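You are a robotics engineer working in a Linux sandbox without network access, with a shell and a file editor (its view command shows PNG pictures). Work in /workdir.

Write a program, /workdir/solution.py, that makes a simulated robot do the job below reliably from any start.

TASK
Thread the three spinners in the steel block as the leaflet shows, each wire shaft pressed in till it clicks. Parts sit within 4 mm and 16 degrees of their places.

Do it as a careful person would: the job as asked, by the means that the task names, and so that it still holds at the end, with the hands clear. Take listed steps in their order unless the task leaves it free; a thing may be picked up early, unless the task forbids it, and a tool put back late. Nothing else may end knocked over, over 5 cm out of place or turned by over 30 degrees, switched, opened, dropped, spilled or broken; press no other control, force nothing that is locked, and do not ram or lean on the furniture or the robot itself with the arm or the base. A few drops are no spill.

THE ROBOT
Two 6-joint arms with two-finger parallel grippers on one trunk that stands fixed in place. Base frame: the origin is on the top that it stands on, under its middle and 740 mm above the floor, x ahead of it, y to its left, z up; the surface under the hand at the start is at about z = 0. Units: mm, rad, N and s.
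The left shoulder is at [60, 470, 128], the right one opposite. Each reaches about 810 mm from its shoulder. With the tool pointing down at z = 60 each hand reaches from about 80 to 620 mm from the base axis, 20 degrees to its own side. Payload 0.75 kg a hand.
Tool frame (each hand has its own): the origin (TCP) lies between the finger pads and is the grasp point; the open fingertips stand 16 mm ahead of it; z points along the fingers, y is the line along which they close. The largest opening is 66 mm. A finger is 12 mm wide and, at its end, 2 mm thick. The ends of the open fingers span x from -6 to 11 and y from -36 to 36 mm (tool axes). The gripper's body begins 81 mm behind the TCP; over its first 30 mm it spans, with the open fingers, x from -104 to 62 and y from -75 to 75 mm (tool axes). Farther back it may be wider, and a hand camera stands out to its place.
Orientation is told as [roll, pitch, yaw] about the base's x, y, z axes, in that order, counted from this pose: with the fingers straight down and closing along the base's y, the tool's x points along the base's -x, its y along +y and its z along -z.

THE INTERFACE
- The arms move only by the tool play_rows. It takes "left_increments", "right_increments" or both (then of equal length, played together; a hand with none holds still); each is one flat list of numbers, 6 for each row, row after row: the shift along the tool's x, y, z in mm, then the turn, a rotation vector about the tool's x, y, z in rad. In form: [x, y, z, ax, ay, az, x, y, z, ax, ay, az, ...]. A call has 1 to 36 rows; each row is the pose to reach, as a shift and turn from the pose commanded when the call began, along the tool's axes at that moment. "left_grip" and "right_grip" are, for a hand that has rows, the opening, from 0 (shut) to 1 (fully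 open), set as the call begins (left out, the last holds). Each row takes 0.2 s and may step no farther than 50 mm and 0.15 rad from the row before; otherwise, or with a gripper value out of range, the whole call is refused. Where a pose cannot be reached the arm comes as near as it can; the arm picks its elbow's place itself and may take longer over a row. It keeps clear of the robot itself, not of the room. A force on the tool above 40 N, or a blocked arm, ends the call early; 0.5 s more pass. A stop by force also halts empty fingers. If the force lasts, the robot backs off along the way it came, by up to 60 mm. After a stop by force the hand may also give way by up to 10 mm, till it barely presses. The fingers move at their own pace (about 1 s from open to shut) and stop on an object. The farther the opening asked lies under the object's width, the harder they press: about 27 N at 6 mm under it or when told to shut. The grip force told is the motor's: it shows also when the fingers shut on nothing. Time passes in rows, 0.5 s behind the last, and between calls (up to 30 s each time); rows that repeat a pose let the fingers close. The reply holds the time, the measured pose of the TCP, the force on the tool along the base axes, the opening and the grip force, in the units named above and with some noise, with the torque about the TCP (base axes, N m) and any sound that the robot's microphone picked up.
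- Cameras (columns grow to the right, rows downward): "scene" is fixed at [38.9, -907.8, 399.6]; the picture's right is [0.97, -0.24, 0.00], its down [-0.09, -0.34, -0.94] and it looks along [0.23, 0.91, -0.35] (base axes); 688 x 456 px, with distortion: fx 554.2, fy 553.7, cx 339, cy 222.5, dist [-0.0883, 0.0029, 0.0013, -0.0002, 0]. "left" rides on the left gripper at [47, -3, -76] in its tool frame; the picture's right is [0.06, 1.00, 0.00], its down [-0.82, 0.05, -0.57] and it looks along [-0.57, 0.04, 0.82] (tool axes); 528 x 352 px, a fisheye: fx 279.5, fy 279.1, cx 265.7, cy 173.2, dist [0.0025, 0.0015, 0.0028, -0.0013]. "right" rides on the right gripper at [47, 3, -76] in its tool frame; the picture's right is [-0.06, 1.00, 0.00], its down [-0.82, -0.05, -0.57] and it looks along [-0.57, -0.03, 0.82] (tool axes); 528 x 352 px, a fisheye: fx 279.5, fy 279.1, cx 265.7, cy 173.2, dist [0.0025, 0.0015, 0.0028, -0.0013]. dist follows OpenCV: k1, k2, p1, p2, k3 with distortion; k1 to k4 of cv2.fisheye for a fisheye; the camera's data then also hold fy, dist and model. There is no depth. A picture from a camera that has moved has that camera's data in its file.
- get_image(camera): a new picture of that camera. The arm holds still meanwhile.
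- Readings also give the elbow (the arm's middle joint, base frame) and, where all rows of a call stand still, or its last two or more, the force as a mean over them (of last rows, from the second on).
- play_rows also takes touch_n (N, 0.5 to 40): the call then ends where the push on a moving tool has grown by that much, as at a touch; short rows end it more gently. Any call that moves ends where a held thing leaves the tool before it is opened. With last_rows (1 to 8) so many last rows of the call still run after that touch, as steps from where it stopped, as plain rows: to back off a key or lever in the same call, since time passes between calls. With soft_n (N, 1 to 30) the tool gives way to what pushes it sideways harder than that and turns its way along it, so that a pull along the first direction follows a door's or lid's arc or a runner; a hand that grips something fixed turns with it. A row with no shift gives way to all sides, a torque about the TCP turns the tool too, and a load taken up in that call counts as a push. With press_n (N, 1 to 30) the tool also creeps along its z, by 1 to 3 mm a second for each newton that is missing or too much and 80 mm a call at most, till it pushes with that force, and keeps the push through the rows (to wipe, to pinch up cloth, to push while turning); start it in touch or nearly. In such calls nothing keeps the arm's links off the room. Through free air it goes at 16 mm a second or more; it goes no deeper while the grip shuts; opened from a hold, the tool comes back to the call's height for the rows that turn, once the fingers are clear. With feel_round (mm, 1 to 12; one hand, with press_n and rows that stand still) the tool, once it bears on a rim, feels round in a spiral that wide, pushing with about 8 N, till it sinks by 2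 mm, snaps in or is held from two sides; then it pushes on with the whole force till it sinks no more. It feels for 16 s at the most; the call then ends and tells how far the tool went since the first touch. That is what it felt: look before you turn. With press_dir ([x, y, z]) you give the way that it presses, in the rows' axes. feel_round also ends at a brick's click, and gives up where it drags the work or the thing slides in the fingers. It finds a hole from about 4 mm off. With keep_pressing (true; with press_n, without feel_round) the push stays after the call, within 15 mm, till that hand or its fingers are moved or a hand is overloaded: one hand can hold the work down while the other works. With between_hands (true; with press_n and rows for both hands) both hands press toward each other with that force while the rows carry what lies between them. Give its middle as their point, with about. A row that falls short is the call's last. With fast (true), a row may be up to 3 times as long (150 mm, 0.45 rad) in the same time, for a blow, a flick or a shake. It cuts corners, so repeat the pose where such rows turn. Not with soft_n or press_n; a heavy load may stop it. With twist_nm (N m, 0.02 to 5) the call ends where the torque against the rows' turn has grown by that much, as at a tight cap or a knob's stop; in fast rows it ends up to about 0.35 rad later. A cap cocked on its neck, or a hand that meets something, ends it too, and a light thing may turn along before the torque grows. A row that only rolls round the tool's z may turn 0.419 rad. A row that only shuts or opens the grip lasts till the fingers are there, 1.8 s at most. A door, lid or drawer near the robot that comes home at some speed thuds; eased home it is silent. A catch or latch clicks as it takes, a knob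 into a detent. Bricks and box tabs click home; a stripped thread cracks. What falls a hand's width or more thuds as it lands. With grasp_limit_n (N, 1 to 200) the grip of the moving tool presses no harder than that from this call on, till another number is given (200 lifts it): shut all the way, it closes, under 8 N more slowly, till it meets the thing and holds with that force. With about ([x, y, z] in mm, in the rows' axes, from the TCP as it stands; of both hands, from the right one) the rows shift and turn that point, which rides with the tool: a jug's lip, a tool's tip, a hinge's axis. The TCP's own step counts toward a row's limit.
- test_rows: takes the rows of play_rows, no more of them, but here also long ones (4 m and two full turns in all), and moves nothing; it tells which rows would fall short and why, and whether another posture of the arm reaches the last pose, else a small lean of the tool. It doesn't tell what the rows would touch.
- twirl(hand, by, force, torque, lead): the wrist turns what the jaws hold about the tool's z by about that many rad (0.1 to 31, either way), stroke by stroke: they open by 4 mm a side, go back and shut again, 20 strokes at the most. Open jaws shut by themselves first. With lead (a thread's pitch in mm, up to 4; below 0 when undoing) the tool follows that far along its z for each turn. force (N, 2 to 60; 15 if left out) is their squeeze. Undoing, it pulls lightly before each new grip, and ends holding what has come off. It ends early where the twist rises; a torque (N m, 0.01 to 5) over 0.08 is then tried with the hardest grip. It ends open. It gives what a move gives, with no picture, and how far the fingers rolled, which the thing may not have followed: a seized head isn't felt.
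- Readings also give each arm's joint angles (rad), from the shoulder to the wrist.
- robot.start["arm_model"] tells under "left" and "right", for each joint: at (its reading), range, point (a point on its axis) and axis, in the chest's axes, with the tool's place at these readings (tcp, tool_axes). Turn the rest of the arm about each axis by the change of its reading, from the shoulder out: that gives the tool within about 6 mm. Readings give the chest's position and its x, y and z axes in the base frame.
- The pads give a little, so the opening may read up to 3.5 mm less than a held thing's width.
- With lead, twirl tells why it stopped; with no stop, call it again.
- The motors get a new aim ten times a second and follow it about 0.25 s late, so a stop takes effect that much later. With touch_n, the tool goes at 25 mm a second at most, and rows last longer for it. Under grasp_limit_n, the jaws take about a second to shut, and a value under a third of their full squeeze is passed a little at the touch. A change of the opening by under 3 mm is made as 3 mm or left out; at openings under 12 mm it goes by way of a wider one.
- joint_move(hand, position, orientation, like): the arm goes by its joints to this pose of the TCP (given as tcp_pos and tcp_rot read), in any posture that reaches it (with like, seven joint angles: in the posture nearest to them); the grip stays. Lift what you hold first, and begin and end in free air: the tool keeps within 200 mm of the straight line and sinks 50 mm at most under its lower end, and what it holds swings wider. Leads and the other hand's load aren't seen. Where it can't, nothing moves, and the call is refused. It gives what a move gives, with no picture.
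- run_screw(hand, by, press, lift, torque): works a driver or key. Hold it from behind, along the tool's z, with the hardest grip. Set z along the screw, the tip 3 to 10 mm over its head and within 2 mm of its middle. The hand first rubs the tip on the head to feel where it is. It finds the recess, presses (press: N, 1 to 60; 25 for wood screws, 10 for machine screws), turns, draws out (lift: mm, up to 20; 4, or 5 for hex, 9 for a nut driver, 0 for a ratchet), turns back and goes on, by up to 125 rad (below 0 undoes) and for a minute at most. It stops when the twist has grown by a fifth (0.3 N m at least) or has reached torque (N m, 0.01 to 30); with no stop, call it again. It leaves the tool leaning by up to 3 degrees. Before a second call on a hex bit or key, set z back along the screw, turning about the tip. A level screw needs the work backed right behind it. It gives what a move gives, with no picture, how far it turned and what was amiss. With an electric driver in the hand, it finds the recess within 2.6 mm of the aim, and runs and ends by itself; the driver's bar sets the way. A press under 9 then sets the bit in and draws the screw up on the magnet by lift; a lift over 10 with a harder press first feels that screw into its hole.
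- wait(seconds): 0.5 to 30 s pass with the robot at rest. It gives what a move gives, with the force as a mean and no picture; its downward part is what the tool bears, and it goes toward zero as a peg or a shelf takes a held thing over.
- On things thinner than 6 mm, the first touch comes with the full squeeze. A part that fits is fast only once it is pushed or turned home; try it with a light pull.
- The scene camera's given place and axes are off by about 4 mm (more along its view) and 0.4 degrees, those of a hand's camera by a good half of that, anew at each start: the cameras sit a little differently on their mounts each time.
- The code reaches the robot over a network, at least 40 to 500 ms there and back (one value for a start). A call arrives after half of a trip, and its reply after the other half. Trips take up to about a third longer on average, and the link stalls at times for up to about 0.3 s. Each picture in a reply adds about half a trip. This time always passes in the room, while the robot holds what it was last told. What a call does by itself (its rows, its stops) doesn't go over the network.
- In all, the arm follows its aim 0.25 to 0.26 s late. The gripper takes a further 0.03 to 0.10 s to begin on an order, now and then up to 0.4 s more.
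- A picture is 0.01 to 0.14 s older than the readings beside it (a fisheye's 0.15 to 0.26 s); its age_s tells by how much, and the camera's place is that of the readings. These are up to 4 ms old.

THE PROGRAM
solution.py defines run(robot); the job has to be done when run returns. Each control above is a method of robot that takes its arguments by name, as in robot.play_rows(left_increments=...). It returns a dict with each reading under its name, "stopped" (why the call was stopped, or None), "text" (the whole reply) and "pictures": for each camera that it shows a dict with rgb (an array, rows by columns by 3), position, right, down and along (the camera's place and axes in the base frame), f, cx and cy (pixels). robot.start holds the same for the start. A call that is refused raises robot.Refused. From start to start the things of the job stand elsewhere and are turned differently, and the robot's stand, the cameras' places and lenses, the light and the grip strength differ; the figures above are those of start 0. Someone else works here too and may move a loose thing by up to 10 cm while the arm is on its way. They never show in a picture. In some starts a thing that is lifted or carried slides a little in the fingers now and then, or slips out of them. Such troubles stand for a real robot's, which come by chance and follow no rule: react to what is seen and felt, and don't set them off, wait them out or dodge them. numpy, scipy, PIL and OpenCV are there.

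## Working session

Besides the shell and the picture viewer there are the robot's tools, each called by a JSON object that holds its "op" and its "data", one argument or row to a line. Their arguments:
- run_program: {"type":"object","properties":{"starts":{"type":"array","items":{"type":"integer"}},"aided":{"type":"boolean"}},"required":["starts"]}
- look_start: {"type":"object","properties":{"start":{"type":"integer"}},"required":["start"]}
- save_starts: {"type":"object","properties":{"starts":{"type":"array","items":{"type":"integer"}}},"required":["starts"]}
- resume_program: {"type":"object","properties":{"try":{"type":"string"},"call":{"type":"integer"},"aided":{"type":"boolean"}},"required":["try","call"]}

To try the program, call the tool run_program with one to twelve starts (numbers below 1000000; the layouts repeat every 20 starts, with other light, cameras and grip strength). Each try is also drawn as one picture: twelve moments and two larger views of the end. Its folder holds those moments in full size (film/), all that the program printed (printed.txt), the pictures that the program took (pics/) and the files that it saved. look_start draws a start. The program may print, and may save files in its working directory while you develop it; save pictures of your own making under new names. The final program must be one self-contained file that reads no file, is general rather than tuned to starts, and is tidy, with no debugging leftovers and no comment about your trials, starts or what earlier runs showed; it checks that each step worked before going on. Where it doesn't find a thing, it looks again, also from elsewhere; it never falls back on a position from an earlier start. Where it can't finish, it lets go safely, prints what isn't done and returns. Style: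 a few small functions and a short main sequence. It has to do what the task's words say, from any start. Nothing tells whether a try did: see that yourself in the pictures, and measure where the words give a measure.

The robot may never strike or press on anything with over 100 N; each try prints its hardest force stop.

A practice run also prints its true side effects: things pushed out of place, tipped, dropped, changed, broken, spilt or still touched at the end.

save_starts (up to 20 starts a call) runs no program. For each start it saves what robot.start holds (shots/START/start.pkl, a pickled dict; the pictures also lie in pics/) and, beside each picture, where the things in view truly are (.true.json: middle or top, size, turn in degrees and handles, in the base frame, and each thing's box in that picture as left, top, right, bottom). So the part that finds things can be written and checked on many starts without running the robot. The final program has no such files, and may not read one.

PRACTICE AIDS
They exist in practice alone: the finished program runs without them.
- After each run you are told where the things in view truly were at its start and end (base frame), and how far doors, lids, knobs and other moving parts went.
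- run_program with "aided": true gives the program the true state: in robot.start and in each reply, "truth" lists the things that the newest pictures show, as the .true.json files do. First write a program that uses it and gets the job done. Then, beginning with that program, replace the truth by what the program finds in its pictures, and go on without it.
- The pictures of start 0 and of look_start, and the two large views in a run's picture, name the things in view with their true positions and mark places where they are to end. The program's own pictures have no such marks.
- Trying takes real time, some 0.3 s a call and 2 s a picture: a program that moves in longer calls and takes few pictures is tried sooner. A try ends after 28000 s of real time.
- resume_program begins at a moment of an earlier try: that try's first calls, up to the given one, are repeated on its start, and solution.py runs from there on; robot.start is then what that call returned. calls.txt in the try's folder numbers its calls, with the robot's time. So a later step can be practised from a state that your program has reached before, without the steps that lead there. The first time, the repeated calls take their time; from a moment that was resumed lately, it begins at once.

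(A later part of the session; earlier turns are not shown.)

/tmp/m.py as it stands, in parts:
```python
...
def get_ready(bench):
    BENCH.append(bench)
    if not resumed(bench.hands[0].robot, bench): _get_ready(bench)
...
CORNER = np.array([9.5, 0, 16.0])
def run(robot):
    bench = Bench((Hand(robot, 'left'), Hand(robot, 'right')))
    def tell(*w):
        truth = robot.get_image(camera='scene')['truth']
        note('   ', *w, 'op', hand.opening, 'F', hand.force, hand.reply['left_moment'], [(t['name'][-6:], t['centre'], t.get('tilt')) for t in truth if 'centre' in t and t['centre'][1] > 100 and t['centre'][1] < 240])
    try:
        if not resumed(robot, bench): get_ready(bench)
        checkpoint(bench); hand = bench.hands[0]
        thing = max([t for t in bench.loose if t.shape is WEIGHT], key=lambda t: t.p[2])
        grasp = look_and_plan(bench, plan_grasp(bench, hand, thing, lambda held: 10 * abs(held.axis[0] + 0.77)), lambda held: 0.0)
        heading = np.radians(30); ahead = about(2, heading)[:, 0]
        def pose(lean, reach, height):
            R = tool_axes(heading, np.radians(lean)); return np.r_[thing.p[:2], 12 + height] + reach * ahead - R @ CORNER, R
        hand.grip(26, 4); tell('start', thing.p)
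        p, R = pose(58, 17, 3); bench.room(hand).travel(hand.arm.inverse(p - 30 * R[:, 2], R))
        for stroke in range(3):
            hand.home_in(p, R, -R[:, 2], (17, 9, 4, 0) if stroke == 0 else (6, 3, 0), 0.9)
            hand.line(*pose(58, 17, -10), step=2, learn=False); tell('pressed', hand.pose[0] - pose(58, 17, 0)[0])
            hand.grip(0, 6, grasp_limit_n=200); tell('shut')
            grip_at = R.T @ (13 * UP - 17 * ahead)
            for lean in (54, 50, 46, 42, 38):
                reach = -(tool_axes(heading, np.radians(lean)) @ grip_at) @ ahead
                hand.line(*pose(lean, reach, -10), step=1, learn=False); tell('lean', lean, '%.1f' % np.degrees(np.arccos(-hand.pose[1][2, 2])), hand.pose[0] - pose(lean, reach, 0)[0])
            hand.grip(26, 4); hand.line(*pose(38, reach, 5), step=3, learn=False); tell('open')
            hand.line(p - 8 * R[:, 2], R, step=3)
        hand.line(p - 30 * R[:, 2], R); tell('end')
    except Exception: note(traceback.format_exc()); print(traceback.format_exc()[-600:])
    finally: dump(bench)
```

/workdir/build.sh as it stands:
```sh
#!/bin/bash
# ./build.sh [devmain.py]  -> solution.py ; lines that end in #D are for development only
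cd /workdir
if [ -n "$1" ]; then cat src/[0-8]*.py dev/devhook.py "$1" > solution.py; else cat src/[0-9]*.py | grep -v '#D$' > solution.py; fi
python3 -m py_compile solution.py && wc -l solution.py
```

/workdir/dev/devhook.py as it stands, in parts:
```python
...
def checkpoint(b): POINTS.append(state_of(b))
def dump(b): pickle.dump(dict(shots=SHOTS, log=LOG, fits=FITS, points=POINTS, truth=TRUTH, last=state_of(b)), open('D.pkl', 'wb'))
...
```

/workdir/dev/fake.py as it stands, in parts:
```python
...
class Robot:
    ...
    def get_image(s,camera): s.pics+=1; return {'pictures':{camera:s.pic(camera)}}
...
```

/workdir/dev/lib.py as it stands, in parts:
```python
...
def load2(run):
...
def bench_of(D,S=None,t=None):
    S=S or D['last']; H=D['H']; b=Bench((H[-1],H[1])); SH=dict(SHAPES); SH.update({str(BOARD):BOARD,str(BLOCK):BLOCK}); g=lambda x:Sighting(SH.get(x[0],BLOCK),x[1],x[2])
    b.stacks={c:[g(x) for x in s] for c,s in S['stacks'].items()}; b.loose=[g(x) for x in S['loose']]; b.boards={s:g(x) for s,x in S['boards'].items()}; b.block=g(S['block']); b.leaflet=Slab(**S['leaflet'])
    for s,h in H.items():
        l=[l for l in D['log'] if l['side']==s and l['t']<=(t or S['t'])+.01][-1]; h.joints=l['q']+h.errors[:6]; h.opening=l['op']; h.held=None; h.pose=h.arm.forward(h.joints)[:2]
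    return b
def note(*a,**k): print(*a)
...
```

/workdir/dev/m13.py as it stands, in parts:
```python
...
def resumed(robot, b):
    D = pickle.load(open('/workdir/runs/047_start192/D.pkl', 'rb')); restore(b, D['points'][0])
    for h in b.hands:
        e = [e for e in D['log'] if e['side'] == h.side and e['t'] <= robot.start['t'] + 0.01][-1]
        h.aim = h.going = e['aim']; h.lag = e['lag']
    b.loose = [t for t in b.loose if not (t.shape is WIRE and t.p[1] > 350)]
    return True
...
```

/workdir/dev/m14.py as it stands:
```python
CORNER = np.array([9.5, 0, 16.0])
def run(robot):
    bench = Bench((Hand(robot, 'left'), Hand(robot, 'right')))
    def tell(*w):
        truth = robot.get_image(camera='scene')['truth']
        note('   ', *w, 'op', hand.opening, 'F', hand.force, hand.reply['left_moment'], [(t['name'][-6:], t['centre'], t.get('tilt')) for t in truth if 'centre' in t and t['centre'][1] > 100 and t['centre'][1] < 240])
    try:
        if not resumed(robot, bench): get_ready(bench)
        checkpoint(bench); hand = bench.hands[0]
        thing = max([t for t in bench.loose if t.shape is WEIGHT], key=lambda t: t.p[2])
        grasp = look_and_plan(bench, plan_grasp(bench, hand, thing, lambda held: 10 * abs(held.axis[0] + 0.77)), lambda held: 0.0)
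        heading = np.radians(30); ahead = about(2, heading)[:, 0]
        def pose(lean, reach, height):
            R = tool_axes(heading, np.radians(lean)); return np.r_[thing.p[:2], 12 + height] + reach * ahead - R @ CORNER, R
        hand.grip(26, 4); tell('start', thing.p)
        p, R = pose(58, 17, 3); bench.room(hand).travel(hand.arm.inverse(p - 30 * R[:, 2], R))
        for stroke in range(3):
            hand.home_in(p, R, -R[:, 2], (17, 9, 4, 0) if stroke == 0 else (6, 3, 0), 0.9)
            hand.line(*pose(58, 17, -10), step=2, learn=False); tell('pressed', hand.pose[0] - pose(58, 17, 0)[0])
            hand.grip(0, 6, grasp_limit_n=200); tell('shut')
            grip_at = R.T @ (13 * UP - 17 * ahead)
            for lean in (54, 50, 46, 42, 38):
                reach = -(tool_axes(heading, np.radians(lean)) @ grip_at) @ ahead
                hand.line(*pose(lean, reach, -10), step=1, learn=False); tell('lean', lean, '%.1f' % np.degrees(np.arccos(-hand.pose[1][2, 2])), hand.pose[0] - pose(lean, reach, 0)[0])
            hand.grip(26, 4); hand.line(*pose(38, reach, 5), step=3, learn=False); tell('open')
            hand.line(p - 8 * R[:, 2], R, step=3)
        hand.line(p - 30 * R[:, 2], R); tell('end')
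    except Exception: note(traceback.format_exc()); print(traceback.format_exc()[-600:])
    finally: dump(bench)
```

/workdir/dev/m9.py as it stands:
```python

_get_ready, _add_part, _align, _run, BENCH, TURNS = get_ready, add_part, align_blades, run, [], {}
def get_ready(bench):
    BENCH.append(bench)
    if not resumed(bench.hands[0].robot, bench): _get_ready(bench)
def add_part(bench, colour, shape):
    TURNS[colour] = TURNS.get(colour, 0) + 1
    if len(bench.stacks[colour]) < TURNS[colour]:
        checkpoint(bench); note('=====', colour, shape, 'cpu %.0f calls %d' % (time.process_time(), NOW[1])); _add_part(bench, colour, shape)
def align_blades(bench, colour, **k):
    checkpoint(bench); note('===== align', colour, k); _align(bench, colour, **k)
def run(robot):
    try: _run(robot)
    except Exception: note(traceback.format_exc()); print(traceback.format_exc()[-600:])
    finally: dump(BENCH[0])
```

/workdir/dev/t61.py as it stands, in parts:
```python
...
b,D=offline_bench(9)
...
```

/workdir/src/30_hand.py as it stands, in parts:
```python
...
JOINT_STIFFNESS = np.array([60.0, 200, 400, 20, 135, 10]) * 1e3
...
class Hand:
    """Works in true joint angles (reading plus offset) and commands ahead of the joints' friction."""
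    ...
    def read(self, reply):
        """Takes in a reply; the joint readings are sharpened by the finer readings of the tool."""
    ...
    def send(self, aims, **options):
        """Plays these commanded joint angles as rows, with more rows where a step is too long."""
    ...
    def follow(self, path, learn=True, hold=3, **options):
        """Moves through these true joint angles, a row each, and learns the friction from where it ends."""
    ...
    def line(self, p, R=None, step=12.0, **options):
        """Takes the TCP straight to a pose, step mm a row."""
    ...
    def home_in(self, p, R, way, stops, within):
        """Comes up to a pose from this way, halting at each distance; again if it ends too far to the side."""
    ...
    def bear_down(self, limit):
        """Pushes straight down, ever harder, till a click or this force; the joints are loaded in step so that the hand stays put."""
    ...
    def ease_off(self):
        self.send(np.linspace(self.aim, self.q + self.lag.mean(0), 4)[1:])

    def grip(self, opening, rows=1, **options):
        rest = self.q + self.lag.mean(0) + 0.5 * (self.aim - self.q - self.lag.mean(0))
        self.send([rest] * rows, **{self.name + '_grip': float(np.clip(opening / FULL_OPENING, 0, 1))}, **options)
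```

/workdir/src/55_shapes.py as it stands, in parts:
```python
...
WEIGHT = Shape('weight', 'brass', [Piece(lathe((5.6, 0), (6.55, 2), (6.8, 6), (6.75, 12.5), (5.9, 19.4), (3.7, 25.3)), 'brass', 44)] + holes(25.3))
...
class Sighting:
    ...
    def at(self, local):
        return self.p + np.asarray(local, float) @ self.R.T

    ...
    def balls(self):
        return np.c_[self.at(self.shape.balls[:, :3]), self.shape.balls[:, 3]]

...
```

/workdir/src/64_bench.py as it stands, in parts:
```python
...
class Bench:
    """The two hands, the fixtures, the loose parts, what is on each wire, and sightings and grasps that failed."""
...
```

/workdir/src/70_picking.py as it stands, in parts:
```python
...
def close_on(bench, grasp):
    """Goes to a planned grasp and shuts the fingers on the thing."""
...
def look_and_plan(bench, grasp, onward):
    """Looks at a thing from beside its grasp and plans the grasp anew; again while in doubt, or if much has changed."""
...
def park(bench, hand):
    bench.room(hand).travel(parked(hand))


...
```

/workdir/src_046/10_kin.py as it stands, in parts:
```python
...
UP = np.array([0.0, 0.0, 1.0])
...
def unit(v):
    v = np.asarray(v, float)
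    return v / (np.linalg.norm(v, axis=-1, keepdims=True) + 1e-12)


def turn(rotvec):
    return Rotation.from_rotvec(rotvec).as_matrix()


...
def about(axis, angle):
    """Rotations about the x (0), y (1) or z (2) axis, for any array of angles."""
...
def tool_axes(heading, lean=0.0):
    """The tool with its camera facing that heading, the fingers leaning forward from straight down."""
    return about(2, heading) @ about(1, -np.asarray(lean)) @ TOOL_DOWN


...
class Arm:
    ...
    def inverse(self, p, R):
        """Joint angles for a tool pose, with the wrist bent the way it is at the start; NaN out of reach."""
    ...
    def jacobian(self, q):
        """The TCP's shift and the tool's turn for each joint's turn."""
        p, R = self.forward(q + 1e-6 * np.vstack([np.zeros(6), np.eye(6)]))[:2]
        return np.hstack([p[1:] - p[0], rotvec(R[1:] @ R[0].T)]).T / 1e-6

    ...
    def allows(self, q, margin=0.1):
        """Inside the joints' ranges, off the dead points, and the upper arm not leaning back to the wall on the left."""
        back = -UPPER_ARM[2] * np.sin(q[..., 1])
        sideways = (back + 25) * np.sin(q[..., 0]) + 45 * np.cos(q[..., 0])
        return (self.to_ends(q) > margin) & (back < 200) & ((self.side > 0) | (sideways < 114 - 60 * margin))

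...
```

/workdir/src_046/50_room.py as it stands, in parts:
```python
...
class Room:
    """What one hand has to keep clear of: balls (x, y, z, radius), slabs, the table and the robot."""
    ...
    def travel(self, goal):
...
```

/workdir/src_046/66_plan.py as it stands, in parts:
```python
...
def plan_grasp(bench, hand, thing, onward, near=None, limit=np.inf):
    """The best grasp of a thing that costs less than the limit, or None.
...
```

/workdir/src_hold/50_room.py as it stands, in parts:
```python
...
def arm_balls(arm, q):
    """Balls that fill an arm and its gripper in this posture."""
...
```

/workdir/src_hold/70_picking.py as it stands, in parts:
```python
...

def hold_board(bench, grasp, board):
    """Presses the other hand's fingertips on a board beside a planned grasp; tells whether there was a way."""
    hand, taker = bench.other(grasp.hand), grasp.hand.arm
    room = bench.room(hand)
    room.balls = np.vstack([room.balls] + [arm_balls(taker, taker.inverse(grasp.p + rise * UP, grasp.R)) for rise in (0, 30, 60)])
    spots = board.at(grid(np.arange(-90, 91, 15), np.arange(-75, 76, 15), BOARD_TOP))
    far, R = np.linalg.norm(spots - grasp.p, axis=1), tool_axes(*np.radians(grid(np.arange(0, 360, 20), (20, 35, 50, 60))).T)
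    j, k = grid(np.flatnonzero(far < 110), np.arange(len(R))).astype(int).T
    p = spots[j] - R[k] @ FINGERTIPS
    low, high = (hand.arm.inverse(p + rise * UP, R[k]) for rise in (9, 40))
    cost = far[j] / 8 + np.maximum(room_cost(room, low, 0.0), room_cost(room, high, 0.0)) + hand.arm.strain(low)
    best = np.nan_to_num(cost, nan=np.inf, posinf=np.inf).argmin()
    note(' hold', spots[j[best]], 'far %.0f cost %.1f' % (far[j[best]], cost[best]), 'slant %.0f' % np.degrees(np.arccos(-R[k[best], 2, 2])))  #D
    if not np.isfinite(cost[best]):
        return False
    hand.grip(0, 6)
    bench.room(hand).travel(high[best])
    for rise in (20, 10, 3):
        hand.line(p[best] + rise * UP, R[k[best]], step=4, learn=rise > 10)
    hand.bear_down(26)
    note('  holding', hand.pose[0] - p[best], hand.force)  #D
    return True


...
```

```bash
cd /workdir; cut -c1-250 runs/049_start156/log.txt
```

```text
  128 resumed 128.0 128.0
  139   sharpen brass weight score 0.59 match 0.63 moved [-0.9  1.1  1.9] turned 1.2 tilt 0.0 low 17.8 #0
  139   replanned left brass weight at [305.5 170.9  17.8] tilt 0 cost 0.6 w14 op27 lean 50 slant 50 pad [2.5 8.0]
  141     start [305.5 170.9  17.8] op 26.9 F [-2.2  1.0 -4.0] [0.03, -0.34, 0.14] [(' skirt', [346.0, 231.0, 36.0], 0), ('weight', [295.0, 173.0, 30.0], 0), (' skirt', [372.0, 172.0, 41.0], 0)]
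  156     pressed [ 4.1 -4.0  0.0] op 26.9 F [-2.8  7.0 14.2] [0.34, -0.03, 0.22] [(' skirt', [346.0, 231.0, 36.0], 0), ('weight', [295.0, 173.0, 30.0], 0), (' skirt', [372.0, 172.0, 41.0], 0)]
  158     shut op 9.0 F [-2.8  3.6  5.8] [0.01, -0.01, -0.07] [(' skirt', [348.0, 228.0, 36.0], 0), ('weight', [297.0, 170.0, 30.0], 0), (' skirt', [374.0, 170.0, 41.0], 0)]
  163     lean 54 55.2 [ 4.8 -3.0 -0.2] op 8.6 F [  3.5 -10.3   7.8] [0.72, -0.56, 0.23] [(' skirt', [348.0, 228.0, 36.0], 0), ('weight', [297.0, 170.0, 30.0], 0), (' skirt', [374.0, 170.0, 41.0], 0)]
  167     lean 50 51.2 [ 5.5 -2.2 -0.3] op 8.3 F [  3.3 -10.5   8.3] [0.74, -0.58, 0.17] [(' skirt', [347.0, 228.0, 36.0], 0), ('weight', [297.0, 170.0, 30.0], 0), (' skirt', [374.0, 170.0, 41.0], 0)]
  171     lean 46 47.2 [ 6.1 -1.6 -0.1] op 8.0 F [  5.2 -11.6   9.0] [0.75, -0.5, 0.27] [(' skirt', [347.0, 228.0, 36.0], 0), ('weight', [297.0, 170.0, 30.0], 0), (' skirt', [374.0, 170.0, 41.0], 0)]
  175     lean 42 43.5 [ 6.7 -0.7  0.0] op 8.0 F [ 3.9 -7.4  9.6] [0.75, -0.52, 0.13] [(' skirt', [347.0, 229.0, 36.0], 0), ('weight', [297.0, 171.0, 30.0], 0), (' skirt', [374.0, 170.0, 41.0], 0)]
  180     lean 38 39.4 [ 7.0  0.1 -0.1] op 7.7 F [ 6.7 -6.8  6.3] [0.77, -0.58, 0.15] [(' skirt', [347.0, 229.0, 36.0], 0), ('weight', [296.0, 171.0, 31.0], 1), (' skirt', [373.0, 171.0, 41.0], 0)]
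  184     open op 25.6 F [ 0.4  0.8 -8.4] [-0.35, -0.03, -0.26] [(' skirt', [345.0, 231.0, 36.0], 0), ('weight', [294.0, 174.0, 31.0], 0), (' skirt', [371.0, 173.0, 41.0], 0)]
  198     pressed [ 3.4 -1.7  0.1] op 25.6 F [-0.9 -0.6 16.8] [0.3, 0.07, 0.11] [(' skirt', [345.0, 231.0, 36.0], 0), ('weight', [294.0, 174.0, 31.0], 0), (' skirt', [371.0, 173.0, 41.0], 0)]
  200     shut op 8.3 F [ 0.9 -1.5  8.2] [0.1, 0.06, 0.08] [(' skirt', [346.0, 229.0, 36.0], 0), ('weight', [295.0, 171.0, 30.0], 0), (' skirt', [372.0, 171.0, 41.0], 0)]
  205     lean 54 55.3 [ 3.7 -0.7 -0.3] op 8.0 F [ 4.0 -9.4  8.6] [0.73, -0.59, 0.25] [(' skirt', [346.0, 229.0, 36.0], 0), ('weight', [295.0, 171.0, 31.0], 1), (' skirt', [372.0, 171.0, 41.0], 0)]
  209     lean 50 51.3 [ 4.5  0.1 -0.2] op 8.0 F [ 2.8 -8.2  9.3] [0.77, -0.59, 0.18] [(' skirt', [346.0, 229.0, 36.0], 0), ('weight', [295.0, 171.0, 31.0], 1), (' skirt', [372.0, 171.0, 41.0], 0)]
  213     lean 46 47.3 [ 5.4  0.6 -0.2] op 7.7 F [ 2.8 -7.3 10.6] [0.78, -0.56, 0.18] [(' skirt', [346.0, 229.0, 36.0], 0), ('weight', [295.0, 171.0, 31.0], 1), (' skirt', [372.0, 171.0, 41.0], 0)]
  217     lean 42 43.4 [ 6.0  1.1 -0.1] op 7.7 F [ 4.2 -3.9  9.3] [0.7, -0.54, 0.12] [(' skirt', [346.0, 229.0, 36.0], 0), ('weight', [295.0, 171.0, 31.0], 2), (' skirt', [372.0, 171.0, 41.0], 0)]
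  221     lean 38 39.3 [6.8 1.6 0.2] op 7.4 F [ 3.9 -2.5 10.2] [0.75, -0.51, 0.19] [(' skirt', [346.0, 229.0, 36.0], 0), ('weight', [295.0, 171.0, 31.0], 2), (' skirt', [372.0, 171.0, 41.0], 0)]
  225     open op 26.2 F [ 0.4  2.5 -8.3] [-0.34, -0.06, -0.26] [(' skirt', [344.0, 231.0, 36.0], 0), ('weight', [293.0, 174.0, 31.0], 2), (' skirt', [370.0, 173.0, 41.0], 0)]
  236     pressed [ 3.9 -1.6  0.0] op 26.2 F [-1.5  5.9 18.8] [0.26, 0.11, 0.08] [(' skirt', [344.0, 231.0, 36.0], 0), ('weight', [293.0, 174.0, 31.0], 2), (' skirt', [370.0, 173.0, 41.0], 0)]
  239     shut op 7.7 F [-1.7  1.0 10.5] [0.01, 0.04, 0.07] [(' skirt', [346.0, 228.0, 36.0], 0), ('weight', [295.0, 170.0, 31.0], 1), (' skirt', [372.0, 170.0, 41.0], 0)]
  243     lean 54 55.4 [ 5.2 -0.6 -0.2] op 7.7 F [ 2.5 -9.3  7.5] [0.81, -0.58, 0.27] [(' skirt', [346.0, 228.0, 36.0], 0), ('weight', [295.0, 170.0, 31.0], 2), (' skirt', [372.0, 170.0, 41.0], 0)]
  247     lean 50 51.5 [ 5.6 -0.3 -0.2] op 7.4 F [ 4.7 -9.4 10.7] [0.75, -0.56, 0.17] [(' skirt', [346.0, 228.0, 36.0], 0), ('weight', [295.0, 170.0, 31.0], 2), (' skirt', [372.0, 170.0, 41.0], 0)]
  251     lean 46 47.2 [ 6.6  0.5 -0.1] op 7.4 F [ 6.1 -7.3  8.0] [0.79, -0.61, 0.18] [(' skirt', [346.0, 228.0, 36.0], 0), ('weight', [295.0, 171.0, 31.0], 2), (' skirt', [372.0, 170.0, 41.0], 0)]
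  256     lean 42 43.6 [ 7.1  1.5 -0.1] op 7.0 F [ 4.9 -7.3 10.0] [0.83, -0.59, 0.21] [(' skirt', [346.0, 229.0, 36.0], 0), ('weight', [295.0, 171.0, 31.0], 3), (' skirt', [372.0, 170.0, 41.0], 0)]
  260     lean 38 39.5 [7.9 2.0 0.2] op 6.7 F [ 6.0 -4.4 11.1] [0.8, -0.51, 0.18] [(' skirt', [346.0, 229.0, 36.0], 0), ('weight', [295.0, 171.0, 31.0], 3), (' skirt', [371.0, 170.0, 41.0], 0)]
  264     open op 25.9 F [ 0.9  1.0 -7.5] [-0.3, -0.03, -0.27] [(' skirt', [345.0, 230.0, 36.0], 0), ('weight', [293.0, 173.0, 32.0], 3), (' skirt', [370.0, 172.0, 41.0], 0)]
  269     end op 25.9 F [ 0.5  3.8 -7.3] [-0.31, 0.11, -0.32] [(' skirt', [345.0, 230.0, 36.0], 0), ('weight', [293.0, 173.0, 32.0], 3), (' skirt', [370.0, 172.0, 41.0], 0)]
```

```bash
cd /workdir; grep -n -A6 "^def arm_balls\|^FINGERTIPS" src_hold/*.py | cut -d: -f2- | cut -c1-200 | head -30
```

```text
68:def arm_balls(arm, q):
src_hold/50_room.py-69-    """Balls that fill an arm and its gripper in this posture."""
src_hold/50_room.py-70-    p, R, elbow, wrist = arm.forward(q)
src_hold/50_room.py-71-    points = np.vstack([solid.edges(20) for solid in GRIPPER])
src_hold/50_room.py-72-    points = points[np.unique(points // 22, axis=0, return_index=True)[1]]
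src_hold/50_room.py-73-    return np.vstack([rod(arm.shoulder, elbow, 70, 50), rod(elbow, wrist, 60, 50),
, 2], (-80, 16), (24, 12))]])
--
7:FINGERTIPS = np.array([2.25, 0, 16])
src_hold/70_picking.py-8-# The cost of a grasp from which on the fingers are likely to miss a blade.
src_hold/70_picking.py-9-HEMMED_IN = 6.0
src_hold/70_picking.py-10-# The share of a sure score that will do after one, two and three rounds of pictures.
src_hold/70_picking.py-11-LENIENCE = (1.0, 0.8, 0.6)
src_hold/70_picking.py-12-
src_hold/70_picking.py-13-
```

```bash
cd /workdir/dev; python3 - <<'E'
import re
r=open('../src_hold/50_room.py').read(); p=open('../src_hold/70_picking.py').read()
ab=r[r.index('def arm_balls'):]; ab=ab[:ab.index('\n\n\n')]
hb=p[p.index('def hold_board'):]; hb=hb[:hb.index('\n\n\n')]
hb=hb.replace('np.flatnonzero(far < 110)','np.flatnonzero((far < 110) & (far > 55))').replace('bear_down(26)','bear_down(27)')
open('m15.py','w').write('\nFINGERTIPS = np.array([2.25, 0, 16])\n'+ab+'\n'+hb+'''
def run(robot):
    bench = Bench((Hand(robot, 'left'), Hand(robot, 'right')))
    def tell(*w):
        truth = robot.get_image(camera='scene')['truth']
        note('   ', *w, 'op', hand.opening, 'F', hand.force, hand.pose[0] - p, [(t['name'][-6:], t['centre'], t.get('tilt')) for t in truth if 'centre' in t and t['centre'][1] > 100 and t['centre'][1] < 240])
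    try:
        if not resumed(robot, bench): get_ready(bench)
        checkpoint(bench); hand = bench.hands[0]
        thing = max([t for t in bench.loose if t.shape is WEIGHT], key=lambda t: t.p[2])
        lean50 = lambda held: 10 * abs(held.axis[0] + 0.77)
        grasp = look_and_plan(bench, plan_grasp(bench, hand, thing, lean50), lean50)
        hand.held = close_on(bench, grasp); p, R = hand.pose; tell('shut', grasp)
        hold_board(bench, grasp, bench.boards[-1]); tell('held')
        pivot = thing.p + 7 * UP
        axes = dict(across=unit(np.cross(R[:, 1], UP)), closing=R[:, 1], upright=UP)
        for pull in (10, 16):
            for name, axis in axes.items():
                for k in range(2):
                    angles = np.radians(14 if name != 'upright' else 25) * np.sin(np.arange(1, 49) * np.pi / 8)
                    T = turn(angles[:, None] * axis)
                    path = hand.arm.inverse(pivot + pull * UP + T @ (p - pivot), T @ R)
                    if not hand.arm.allows(path, 0).all(): note('limits', name); break
                    hand.follow(path, learn=False); tell(pull, name)
                if hand.pose[0][2] > p[2] + pull - 3: break
        hand.line(p, R, step=2, learn=False); hand.grip(26, 4); tell('end')
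    except Exception: note(traceback.format_exc()); print(traceback.format_exc()[-600:])
    finally: dump(bench)
''')
E
sed -n '/def hold_board/,/return True/p' m15.py | head -8; cat > t93.py <<'E'
from lib import *
exec(open('m15.py').read().split('def run(')[0])
D=load2('049_start156'); b=bench_of(D,D['points'][0])
thing=max([t for t in b.loose if t.shape is WEIGHT], key=lambda t: t.p[2]); hand=b.hands[0]
g=plan_grasp(b,hand,thing,lambda held: 10 * abs(held.axis[0] + 0.77)); print(g.p,np.degrees(np.arctan2(g.R[1,2],g.R[0,2])))
hand.joints=hand.arm.inverse(g.p,g.R); hand.pose=g.p,g.R
h=b.hands[1]; h.grip=lambda *a:0; h.opening=0; h.swing=lambda *a: print('way ok'); h.line=lambda *a,**k:0; h.bear_down=lambda *a:0; h.force=0
try: print(hold_board(b,g,b.boards[-1]))
except Stopped as e: print(e)
E
python3 t93.py
```

```text
def hold_board(bench, grasp, board):
    """Presses the other hand's fingertips on a board beside a planned grasp; tells whether there was a way."""
    hand, taker = bench.other(grasp.hand), grasp.hand.arm
    room = bench.room(hand)
    room.balls = np.vstack([room.balls] + [arm_balls(taker, taker.inverse(grasp.p + rise * UP, grasp.R)) for rise in (0, 30, 60)])
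    spots = board.at(grid(np.arange(-90, 91, 15), np.arange(-75, 76, 15), BOARD_TOP))
    far, R = np.linalg.norm(spots - grasp.p, axis=1), tool_axes(*np.radians(grid(np.arange(0, 360, 20), (20, 35, 50, 60))).T)
    j, k = grid(np.flatnonzero((far < 110) & (far > 55)), np.arange(len(R))).astype(int).T
[ 300.94  173.35   32.95] -33.029046840567936
 hold [ 287.77  229.46   12.  ] far 61 cost nan slant 20
False
```

```bash
cd /workdir/dev; python3 - <<'E'
s=open('m15.py').read()
s=s.replace("""        hand.held = close_on(bench, grasp); p, R = hand.pose; tell('shut', grasp)
        hold_board(bench, grasp, bench.boards[-1]); tell('held')
""","""        bench.room(hand).travel(hand.arm.inverse(grasp.p + [-60, 200, 160], tool_axes(0.0)))
        assert hold_board(bench, grasp, bench.boards[-1])
        helper = bench.hands[1]
        def room(h, but=None, _room=bench.room):
            r = _room(h, but); n = len(Room(h, helper).balls); r.balls = np.vstack([arm_balls(helper.arm, helper.joints), r.balls[n:]]); return r
        bench.room = room
        hand.held = close_on(bench, grasp); p, R = hand.pose; tell('shut', grasp)
""")
open('m15.py','w').write(s)
E
cat m9.py m15.py > /tmp/m.py; cd ..; ./build.sh /tmp/m.py
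```

```text
2388 solution.py
```

{"op": "resume_program", "data": {
  "try": "035_start156",
  "call": 62,
  "aided": true
}}

```text
start 156: the program ran to its end; ended at 139 s after 5 calls; force stops 0; side effects: none; picture: runs/050_start156/film.png
truly, at the start (base frame, mm): steel threading block middle [289.0, -59.0, 11.0], turned 178.0 degrees; spinner skirt middle [346.0, 231.0, 36.0], turned 0.0 degrees; brass bullet weight middle [295.0, 173.0, 30.0], turned -172.0 degrees; spinner bead middle [261.0, -343.0, 26.0], turned -83.0 degrees; spinner bead middle [249.0, -252.0, 26.0], turned -83.0 degrees; spinner blade middle [431.0, -269.0, 11.0], turned -93.0 degrees; spinner bead middle [304.0, -268.0, 26.0], turned -83.0 degrees; spinner skirt middle [372.0, 172.0, 41.0], turned -89.0 degrees; brass bullet weight middle [295.0, 280.0, 25.0], turned 19.0 degrees; spinner bead middle [310.0, -314.0, 26.0], turned -83.0 degrees; spinner blade middle [273.0, -393.0, 9.0], turned 2.0 degrees; spinner bead middle [243.0, -207.0, 26.0], turned -83.0 degrees; spinner skirt middle [318.0, 400.0, 12.0], turned -35.0 degrees; brass bullet weight middle [384.0, 353.0, 7.0], turned -178.0 degrees; spinner bead middle [298.0, -223.0, 26.0], turned -83.0 degrees; spinner blade middle [337.0, -358.0, 11.0], turned -172.0 degrees
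truly, at the end (base frame, mm): steel threading block middle [289.0, -59.0, 11.0], turned 178.0 degrees; spinner skirt middle [346.0, 231.0, 36.0], turned 0.0 degrees; brass bullet weight middle [295.0, 173.0, 30.0], turned -172.0 degrees; spinner bead middle [261.0, -343.0, 26.0], turned -83.0 degrees; spinner bead middle [249.0, -252.0, 26.0], turned -83.0 degrees; spinner blade middle [431.0, -269.0, 11.0], turned -93.0 degrees; spinner bead middle [304.0, -268.0, 26.0], turned -83.0 degrees; spinner skirt middle [372.0, 172.0, 41.0], turned -89.0 degrees; brass bullet weight middle [295.0, 280.0, 25.0], turned 19.0 degrees; spinner bead middle [310.0, -314.0, 26.0], turned -83.0 degrees; spinner blade middle [273.0, -393.0, 9.0], turned 2.0 degrees; spinner bead middle [243.0, -207.0, 26.0], turned -83.0 degrees; brass bullet weight middle [384.0, 353.0, 7.0], turned -178.0 degrees; spinner bead middle [298.0, -223.0, 26.0], turned -83.0 degrees; spinner blade middle [337.0, -358.0, 11.0], turned -172.0 degrees; spinner bead middle [255.0, -298.0, 26.0], turned -83.0 degrees
Traceback (most recent call last):
  File "solution.py", line 2368, in run
    bench.room(hand).travel(hand.arm.inverse(grasp.p + [-60, 200, 160], tool_axes(0.0)))
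    ~~~~~~~~~~~~~~~~~~~~~~~^^^^^^^^^^^^^^^^^^^^^^^^^^^^^^^^^^^^^^^^^^^^^^^^^^^^^^^^^^^^^
  File "solution.py", line 671, in travel
    raise Stopped('no free way')
<run_path>.Stopped: no free way
```

```bash
cd /workdir; cut -c1-250 runs/050_start156/log.txt
```

```text
  128 resumed 128.0 128.0
  139   sharpen brass weight score 0.61 match 0.65 moved [-0.8  1.0  1.9] turned 1.2 tilt 0.0 low 17.8 #0
  139   replanned left brass weight at [305.6 170.8  17.8] tilt 0 cost 0.6 w14 op27 lean 50 slant 50 pad [2.5 8.0]
  139   no way [  65.1   -1.6  146.6 -113.0   26.4  136.1] [ 27.8 -28.8 123.8   0.1  85.1  27.7] (array([10.8, 99.0]), array([31.6, 25.6])) [283.4 182.5  56.7] [241.9 373.3 193.4]
  139 Traceback (most recent call last):
  File "solution.py", line 2368, in run
    bench.room(hand).travel(hand.arm.inverse(grasp.p + [-60, 200, 160], tool_axes(0.0)))
    ~~~~~~~~~~~~~~~~~~~~~~~^^^^^^^^^^^^^^^^^^^^^^^^^^^^^^^^^^^^^^^^^^^^^^^^^^^^^^^^^^^^^
  File "solution.py", line 671, in travel
    raise Stopped('no free way')
<run_path>.Stopped: no free way
```

```bash
cd /workdir/dev; sed -i 's/bench.room(hand).travel(hand.arm.inverse(grasp.p + \[-60, 200, 160\], tool_axes(0.0)))/park(bench, hand)/' m15.py; cat m9.py m15.py > /tmp/m.py; cd ..; ./build.sh /tmp/m.py
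```

```text
2388 solution.py
```

{"op": "resume_program", "data": {
  "try": "035_start156",
  "call": 62,
  "aided": true
}}

```text
start 156: the program ran to its end; ended at 237 s after 39 calls; force stops 0; side effects: ws cores is still touched; picture: runs/051_start156/film.png
truly, at the start (base frame, mm): steel threading block middle [289.0, -59.0, 11.0], turned 178.0 degrees; spinner skirt middle [346.0, 231.0, 36.0], turned 0.0 degrees; brass bullet weight middle [295.0, 173.0, 30.0], turned -172.0 degrees; spinner bead middle [261.0, -343.0, 26.0], turned -83.0 degrees; spinner bead middle [249.0, -252.0, 26.0], turned -83.0 degrees; spinner blade middle [431.0, -269.0, 11.0], turned -93.0 degrees; spinner bead middle [304.0, -268.0, 26.0], turned -83.0 degrees; spinner skirt middle [372.0, 172.0, 41.0], turned -89.0 degrees; brass bullet weight middle [295.0, 280.0, 25.0], turned 19.0 degrees; spinner bead middle [310.0, -314.0, 26.0], turned -83.0 degrees; spinner blade middle [273.0, -393.0, 9.0], turned 2.0 degrees; spinner bead middle [243.0, -207.0, 26.0], turned -83.0 degrees; spinner skirt middle [318.0, 400.0, 12.0], turned -35.0 degrees; brass bullet weight middle [384.0, 353.0, 7.0], turned -178.0 degrees; spinner bead middle [298.0, -223.0, 26.0], turned -83.0 degrees; spinner blade middle [337.0, -358.0, 11.0], turned -172.0 degrees
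truly, at the end (base frame, mm): steel threading block middle [289.0, -59.0, 11.0], turned 178.0 degrees; spinner skirt middle [346.0, 233.0, 36.0], turned -1.0 degrees; brass bullet weight middle [295.0, 175.0, 30.0], turned -149.0 degrees; spinner bead middle [261.0, -343.0, 26.0], turned -83.0 degrees; spinner bead middle [249.0, -252.0, 26.0], turned -83.0 degrees; spinner blade middle [431.0, -269.0, 11.0], turned -93.0 degrees; spinner bead middle [304.0, -268.0, 26.0], turned -83.0 degrees; spinner skirt middle [371.0, 175.0, 41.0], turned -90.0 degrees; brass bullet weight middle [296.0, 283.0, 25.0], turned 18.0 degrees; spinner bead middle [310.0, -314.0, 26.0], turned -83.0 degrees; spinner blade middle [273.0, -393.0, 9.0], turned 2.0 degrees; spinner bead middle [243.0, -207.0, 26.0], turned -83.0 degrees; brass bullet weight middle [384.0, 353.0, 7.0], turned -178.0 degrees; spinner bead middle [298.0, -223.0, 26.0], turned -83.0 degrees; spinner blade middle [337.0, -358.0, 11.0], turned -172.0 degrees; spinner bead middle [255.0, -298.0, 26.0], turned -83.0 degrees
```

```bash
cd /workdir; cut -c1-250 runs/051_start156/log.txt
```

```text
  128 resumed 128.0 128.0
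  138   sharpen brass weight score 0.61 match 0.65 moved [-1.0  1.1  2.1] turned 1.2 tilt 0.0 low 18.0 #0
  138   replanned left brass weight at [305.4 170.9  18.0] tilt 0 cost 0.6 w14 op27 lean 50 slant 50 pad [2.5 8.0]
  144  hold [363.3 155.0  12.0] far 68 cost 8.8 slant 60
  160    push 4 [ 0.2  0.2 -0.1] [ 0.0 -0.3  0.2] F [-5.9 -8.4 10.2] raw 14 False
  161    push 7 [ 0.7 -0.1 -0.1] [-0.1 -0.7  0.3] F [-1.9 -3.0 13.2] raw 14 False
  162    push 10 [ 0.7 -0.4 -0.0] [-0.3 -0.7  0.3] F [ 1.9  1.1 16.5] raw 17 False
  164    push 13 [ 1.5 -0.8 -0.1] [-0.3 -1.0  0.1] F [10.6 12.8 18.5] raw 25 False
  165    push 16 [ 0.4 -1.0 -0.1] [-0.4 -0.5  0.1] F [-0.3  0.1 22.0] raw 22 False
  166    push 19 [-0.5 -1.2 -0.1] [-0.3 -0.8  0.7] F [-2.6 -3.9 26.9] raw 27 False
  166   holding [0.9 0.7 6.9] [-2.6 -3.9 26.9]
  182   shut 12.5 off [-0.3 -2.8  0.5] [0.5 0.1 0.2]
  182   in hand y 2.9 #1
  182     shut left brass weight at [305.4 170.9  18.0] tilt 0 cost 0.6 w14 op27 lean 50 slant 50 pad [2.5 8.0] op 12.5 F [-4.0  4.3  2.1] [0.0 0.0 0.0] [(' skirt', [346.0, 231.0, 36.0], 0), ('weight', [294.0, 172.0, 30.0], 0), (' skirt', [372.0, 172
  182 limits across
  194     10 closing op 12.5 F [-4.4  5.2 -8.1] [0.5 2.5 4.5] [(' skirt', [347.0, 233.0, 36.0], 0), ('weight', [295.0, 175.0, 30.0], 1), (' skirt', [372.0, 174.0, 41.0], 0)]
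  207     10 closing op 12.5 F [ -2.0   0.4 -10.7] [1.1 2.0 5.9] [(' skirt', [347.0, 233.0, 36.0], 0), ('weight', [295.0, 174.0, 30.0], 2), (' skirt', [372.0, 174.0, 41.0], 0)]
  207 limits upright
  207 limits across
  219     16 closing op 12.2 F [-4.5  3.6 -8.3] [ 0.6  3.3 10.6] [(' skirt', [346.0, 234.0, 36.0], 0), ('weight', [294.0, 176.0, 30.0], 4), (' skirt', [371.0, 175.0, 41.0], 0)]
  232     16 closing op 12.2 F [-2.7  3.1 -9.0] [ 1.0  2.5 12.0] [(' skirt', [346.0, 234.0, 36.0], 0), ('weight', [295.0, 175.0, 30.0], 5), (' skirt', [371.0, 175.0, 41.0], 0)]
  232 limits upright
  236     end op 25.9 F [0.1 0.7 0.0] [4.1 0.1 3.4] [(' skirt', [346.0, 233.0, 36.0], 0), ('weight', [295.0, 175.0, 30.0], 6), (' skirt', [371.0, 175.0, 41.0], 0)]
```

```bash
cd /workdir/dev; python3 - <<'E'
s=open('m15.py').read()
s=s.replace("""        park(bench, hand)
""","""        board = bench.boards[-1]; way = unit((board.at((-70, -62, 0)) - thing.p) * [1, 1, 0]); note('way', way, board.at((-70, -62, 0)) - thing.p)
        grasp.R = tool_axes(np.radians(25), np.radians(45)); grasp.p = thing.p + 6 * UP - grasp.R @ (2.5, 0, 9)
        park(bench, hand)
""")
a=s.index("        pivot = thing.p"); b=s.index("        hand.line(p, R, step=2, learn=False); hand.grip(26")
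s=s[:a]+"""        pivot = thing.p + 7 * UP; axis = np.cross(UP, way); J = hand.arm.jacobian(hand.joints); rest = hand.aim
        for push in (6, 12, 18, 24, 30):
            aim = rest + (push * way + 3 * UP) @ J[:3] / JOINT_STIFFNESS
            hand.send([(hand.aim + aim) / 2, aim, aim, aim]); tell('push', push)
            for amp in (8, 16):
                T = turn(np.radians(amp) * np.sin(np.arange(1, 33) * np.pi / 8)[:, None] * axis)
                path = hand.arm.inverse(pivot + T @ (p - pivot), T @ R)
                if not hand.arm.allows(path, 0).all(): note('limits', amp); break
                hand.send(np.vstack([aim + path - path[-1], aim, aim])); tell('  rocked', amp)
            if (hand.pose[0] - p) @ way > 12: break
        hand.ease_off(); p = hand.pose[0]
        for rise in (6, 12, 18): hand.line(p + rise * UP, R, step=2, learn=False); tell('lift', rise)
"""+s[b:]
open('m16.py','w').write(s)
E
cat m9.py m16.py > /tmp/m.py; cd ..; ./build.sh /tmp/m.py
```

```text
2391 solution.py
```

{"op": "resume_program", "data": {
  "try": "035_start156",
  "call": 62,
  "aided": true
}}

```text
start 156: the program ran to its end; ended at 214 s after 36 calls; force stops 0; side effects: ws body11 is still touched; picture: runs/052_start156/film.png
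truly, at the start (base frame, mm): steel threading block middle [289.0, -59.0, 11.0], turned 178.0 degrees; spinner skirt middle [346.0, 231.0, 36.0], turned 0.0 degrees; brass bullet weight middle [295.0, 173.0, 30.0], turned -172.0 degrees; spinner bead middle [261.0, -343.0, 26.0], turned -83.0 degrees; spinner bead middle [249.0, -252.0, 26.0], turned -83.0 degrees; spinner blade middle [431.0, -269.0, 11.0], turned -93.0 degrees; spinner bead middle [304.0, -268.0, 26.0], turned -83.0 degrees; spinner skirt middle [372.0, 172.0, 41.0], turned -89.0 degrees; brass bullet weight middle [295.0, 280.0, 25.0], turned 19.0 degrees; spinner bead middle [310.0, -314.0, 26.0], turned -83.0 degrees; spinner blade middle [273.0, -393.0, 9.0], turned 2.0 degrees; spinner bead middle [243.0, -207.0, 26.0], turned -83.0 degrees; spinner skirt middle [318.0, 400.0, 12.0], turned -35.0 degrees; brass bullet weight middle [384.0, 353.0, 7.0], turned -178.0 degrees; spinner bead middle [298.0, -223.0, 26.0], turned -83.0 degrees; spinner blade middle [337.0, -358.0, 11.0], turned -172.0 degrees
truly, at the end (base frame, mm): steel threading block middle [289.0, -59.0, 11.0], turned 178.0 degrees; spinner skirt middle [348.0, 224.0, 36.0], turned 2.0 degrees; brass bullet weight middle [300.0, 162.0, 30.0], turned -150.0 degrees; spinner bead middle [261.0, -343.0, 26.0], turned -83.0 degrees; spinner bead middle [249.0, -252.0, 26.0], turned -83.0 degrees; spinner blade middle [431.0, -269.0, 11.0], turned -93.0 degrees; spinner bead middle [304.0, -268.0, 26.0], turned -83.0 degrees; spinner skirt middle [377.0, 166.0, 41.0], turned -86.0 degrees; brass bullet weight middle [295.0, 270.0, 25.0], turned 22.0 degrees; spinner bead middle [310.0, -314.0, 26.0], turned -83.0 degrees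; spinner blade middle [273.0, -393.0, 9.0], turned 2.0 degrees; spinner bead middle [243.0, -207.0, 26.0], turned -83.0 degrees; spinner skirt middle [318.0, 400.0, 12.0], turned -35.0 degrees; brass bullet weight middle [384.0, 353.0, 7.0], turned -178.0 degrees; spinner bead middle [298.0, -223.0, 26.0], turned -83.0 degrees; spinner blade middle [337.0, -358.0, 11.0], turned -172.0 degrees
Traceback (most recent call last):
  File "solution.py", line 2385, in run
    hand.send(np.vstack([aim + path - path[-1], aim, aim])); tell('  rocked', amp)
    ~~~~~~~~~^^^^^^^^^^^^^^^^^^^^^^^^^^^^^^^^^^^^^^^^^^^^^^
  File "solution.py", line 323, in send
    self.play(part, **options)
    ~~~~~~~~~^^^^^^^^^^^^^^^^^
  File "solution.py", line 340, in play
    raise Stopped(why)
<run_path>.Stopped: stopped in row 6 (left hand): the held thing left the tool; the commanded pose is now the measured one
```

```bash
cd /workdir; cut -c1-250 runs/052_start156/log.txt
```

```text
  128 resumed 128.0 128.0
  138   sharpen brass weight score 0.61 match 0.65 moved [-0.8  1.0  1.7] turned 1.2 tilt 0.0 low 17.6 #0
  138   replanned left brass weight at [305.7 170.8  17.7] tilt 0 cost 0.7 w14 op27 lean 50 slant 50 pad [2.5 8.0]
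  138 way [ 0.6 -0.8 -0.0] [  2.5  -3.2 -17.7]
  145  hold [408.3 155.3  12.0] far 109 cost 15.7 slant 60
  160    push 4 [-0.1 -0.1 -0.1] [ 0.1 -0.4  0.3] F [10.7 12.8  8.3] raw 19 False
  161    push 7 [ 1.2 -0.7  0.2] [-0.3 -0.7  0.2] F [-0.1  1.8 12.1] raw 12 False
  162    push 10 [ 0.9 -1.5 -0.1] [-0.5 -0.9  0.2] F [14.9 17.5 15.2] raw 28 False
  162   holding [2.1 1.0 7.1] [14.9 17.5 15.2]
  184   shut 12.8 off [-0.5 -0.6  1.1] [ 0.2 -0.2  0.1]
  184   in hand y 0.6 #1
  184     shut left brass weight at [305.7 170.8  17.7] tilt 0 cost 0.7 w14 op27 lean 45 slant 45 pad [0.7 7.2] op 12.8 F [ 0.6  4.2 -0.7] [0.0 0.0 0.0] [(' skirt', [346.0, 232.0, 36.0], 0), ('weight', [294.0, 173.0, 30.0], 0), (' skirt', [372.0, 173
  185     push 6 op 12.5 F [-3.5  2.8 -6.7] [ 1.5 -3.1  1.9] [(' skirt', [347.0, 229.0, 37.0], 1), ('weight', [296.0, 170.0, 32.0], 1), (' skirt', [374.0, 171.0, 42.0], 1)]
  193       rocked 8 op 12.5 F [-6.4 12.9 -7.6] [ 4.4 -4.4  3.3] [(' skirt', [348.0, 228.0, 37.0], 0), ('weight', [298.0, 168.0, 31.0], 1), (' skirt', [376.0, 170.0, 42.0], 0)]
  201       rocked 16 op 12.2 F [-1.0 13.9 -8.0] [ 6.6 -3.5  4.0] [(' skirt', [348.0, 228.0, 36.0], 0), ('weight', [297.0, 168.0, 30.0], 1), (' skirt', [375.0, 170.0, 41.0], 0)]
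  203     push 12 op 12.2 F [-7.8 13.9 -7.2] [ 7.0 -6.6  6.1] [(' skirt', [348.0, 225.0, 38.0], 1), ('weight', [298.0, 165.0, 32.0], 1), (' skirt', [376.0, 168.0, 42.0], 1)]
  211       rocked 8 op 12.2 F [-2.2 10.5 -8.8] [10.3 -9.2 10.1] [(' skirt', [349.0, 223.0, 38.0], 1), ('weight', [301.0, 162.0, 33.0], 2), (' skirt', [378.0, 166.0, 42.0], 1)]
  214    >> stopped in row 6 (left hand): the held thing left the tool; the commanded pose is now the measured one
  214 Traceback (most recent call last):
  File "solution.py", line 2385, in run
    hand.send(np.vstack([aim + path - path[-1], aim, aim])); tell('  rocked', amp)
    ~~~~~~~~~^^^^^^^^^^^^^^^^^^^^^^^^^^^^^^^^^^^^^^^^^^^^^^
  File "solution.py", line 323, in send
    self.play(part, **options)
    ~~~~~~~~~^^^^^^^^^^^^^^^^^
  File "solution.py", line 340, in play
    raise Stopped(why)
<run_path>.Stopped: stopped in row 6 (left hand): the held thing left the tool; the commanded pose is now the measured one
```

```bash
cd /workdir/dev; python3 - <<'E'
s=open('m14.py').read()
a=s.index("        heading = np.radians(30)"); b=s.index("    except Exception")
s=s[:a]+"""        heading = np.radians(-30); ahead = about(2, heading)[:, 0]; REACH = 9.0
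        def pose(lean, height):
            R = tool_axes(heading, np.radians(lean)); return np.r_[thing.p[:2], 12 + height] + REACH * ahead - R @ CORNER, R
        hand.grip(26, 4); tell('start', thing.p)
        p, R = pose(56, 1.0); bench.room(hand).travel(hand.arm.inverse(p - 30 * R[:, 2], R))
        for stroke in range(3):
            hand.home_in(p, R, -R[:, 2], (17, 9, 4, 0) if stroke == 0 else (6, 3, 0), 0.9)
            hand.grip(0, 6, grasp_limit_n=200); tell('shut', hand.pose[0] - p)
            for lean in (56, 51, 46, 41, 36, 31):
                q = hand.arm.inverse(*pose(lean, 0)); push = -9 * hand.arm.jacobian(q)[2] / JOINT_STIFFNESS
                hand.follow(np.linspace(hand.joints, q + push, 4)[1:], learn=False); tell('lean', lean, '%.1f' % np.degrees(np.arccos(-hand.pose[1][2, 2])), hand.pose[0] - pose(lean, 0)[0])
            hand.grip(26, 4); hand.line(*pose(31, 6), step=3, learn=False); tell('open')
            hand.line(p - 8 * R[:, 2], R, step=3)
        hand.line(p - 30 * R[:, 2], R); tell('end')
"""+s[b:]
open('m17.py','w').write(s)
E
cat m9.py m17.py > /tmp/m.py; cd ..; ./build.sh /tmp/m.py
```

```text
2353 solution.py
```

{"op": "resume_program", "data": {
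  "try": "035_start156",
  "call": 62,
  "aided": true
}}

```text
start 156: the program ran to its end; ended at 241 s after 76 calls; force stops 0; side effects: none; picture: runs/053_start156/film.png
truly, at the start (base frame, mm): steel threading block middle [289.0, -59.0, 11.0], turned 178.0 degrees; spinner skirt middle [346.0, 231.0, 36.0], turned 0.0 degrees; brass bullet weight middle [295.0, 173.0, 30.0], turned -172.0 degrees; spinner bead middle [261.0, -343.0, 26.0], turned -83.0 degrees; spinner bead middle [249.0, -252.0, 26.0], turned -83.0 degrees; spinner blade middle [431.0, -269.0, 11.0], turned -93.0 degrees; spinner bead middle [304.0, -268.0, 26.0], turned -83.0 degrees; spinner skirt middle [372.0, 172.0, 41.0], turned -89.0 degrees; brass bullet weight middle [295.0, 280.0, 25.0], turned 19.0 degrees; spinner bead middle [310.0, -314.0, 26.0], turned -83.0 degrees; spinner blade middle [273.0, -393.0, 9.0], turned 2.0 degrees; spinner bead middle [243.0, -207.0, 26.0], turned -83.0 degrees; spinner skirt middle [318.0, 400.0, 12.0], turned -35.0 degrees; brass bullet weight middle [384.0, 353.0, 7.0], turned -178.0 degrees; spinner bead middle [298.0, -223.0, 26.0], turned -83.0 degrees; spinner blade middle [337.0, -358.0, 11.0], turned -172.0 degrees
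truly, at the end (base frame, mm): steel threading block middle [289.0, -59.0, 11.0], turned 178.0 degrees; spinner skirt middle [346.0, 233.0, 36.0], turned -1.0 degrees; brass bullet weight middle [296.0, 174.0, 31.0], turned -155.0 degrees; spinner bead middle [261.0, -343.0, 26.0], turned -83.0 degrees; spinner bead middle [249.0, -252.0, 26.0], turned -83.0 degrees; spinner blade middle [431.0, -269.0, 11.0], turned -93.0 degrees; spinner bead middle [304.0, -268.0, 26.0], turned -83.0 degrees; spinner skirt middle [372.0, 174.0, 41.0], turned -89.0 degrees; brass bullet weight middle [295.0, 282.0, 25.0], turned 19.0 degrees; spinner bead middle [310.0, -314.0, 26.0], turned -83.0 degrees; spinner blade middle [273.0, -393.0, 9.0], turned 2.0 degrees; spinner bead middle [243.0, -207.0, 26.0], turned -83.0 degrees; brass bullet weight middle [384.0, 353.0, 7.0], turned -178.0 degrees; spinner bead middle [298.0, -223.0, 26.0], turned -83.0 degrees; spinner blade middle [337.0, -358.0, 11.0], turned -172.0 degrees; spinner bead middle [255.0, -298.0, 26.0], turned -83.0 degrees
```

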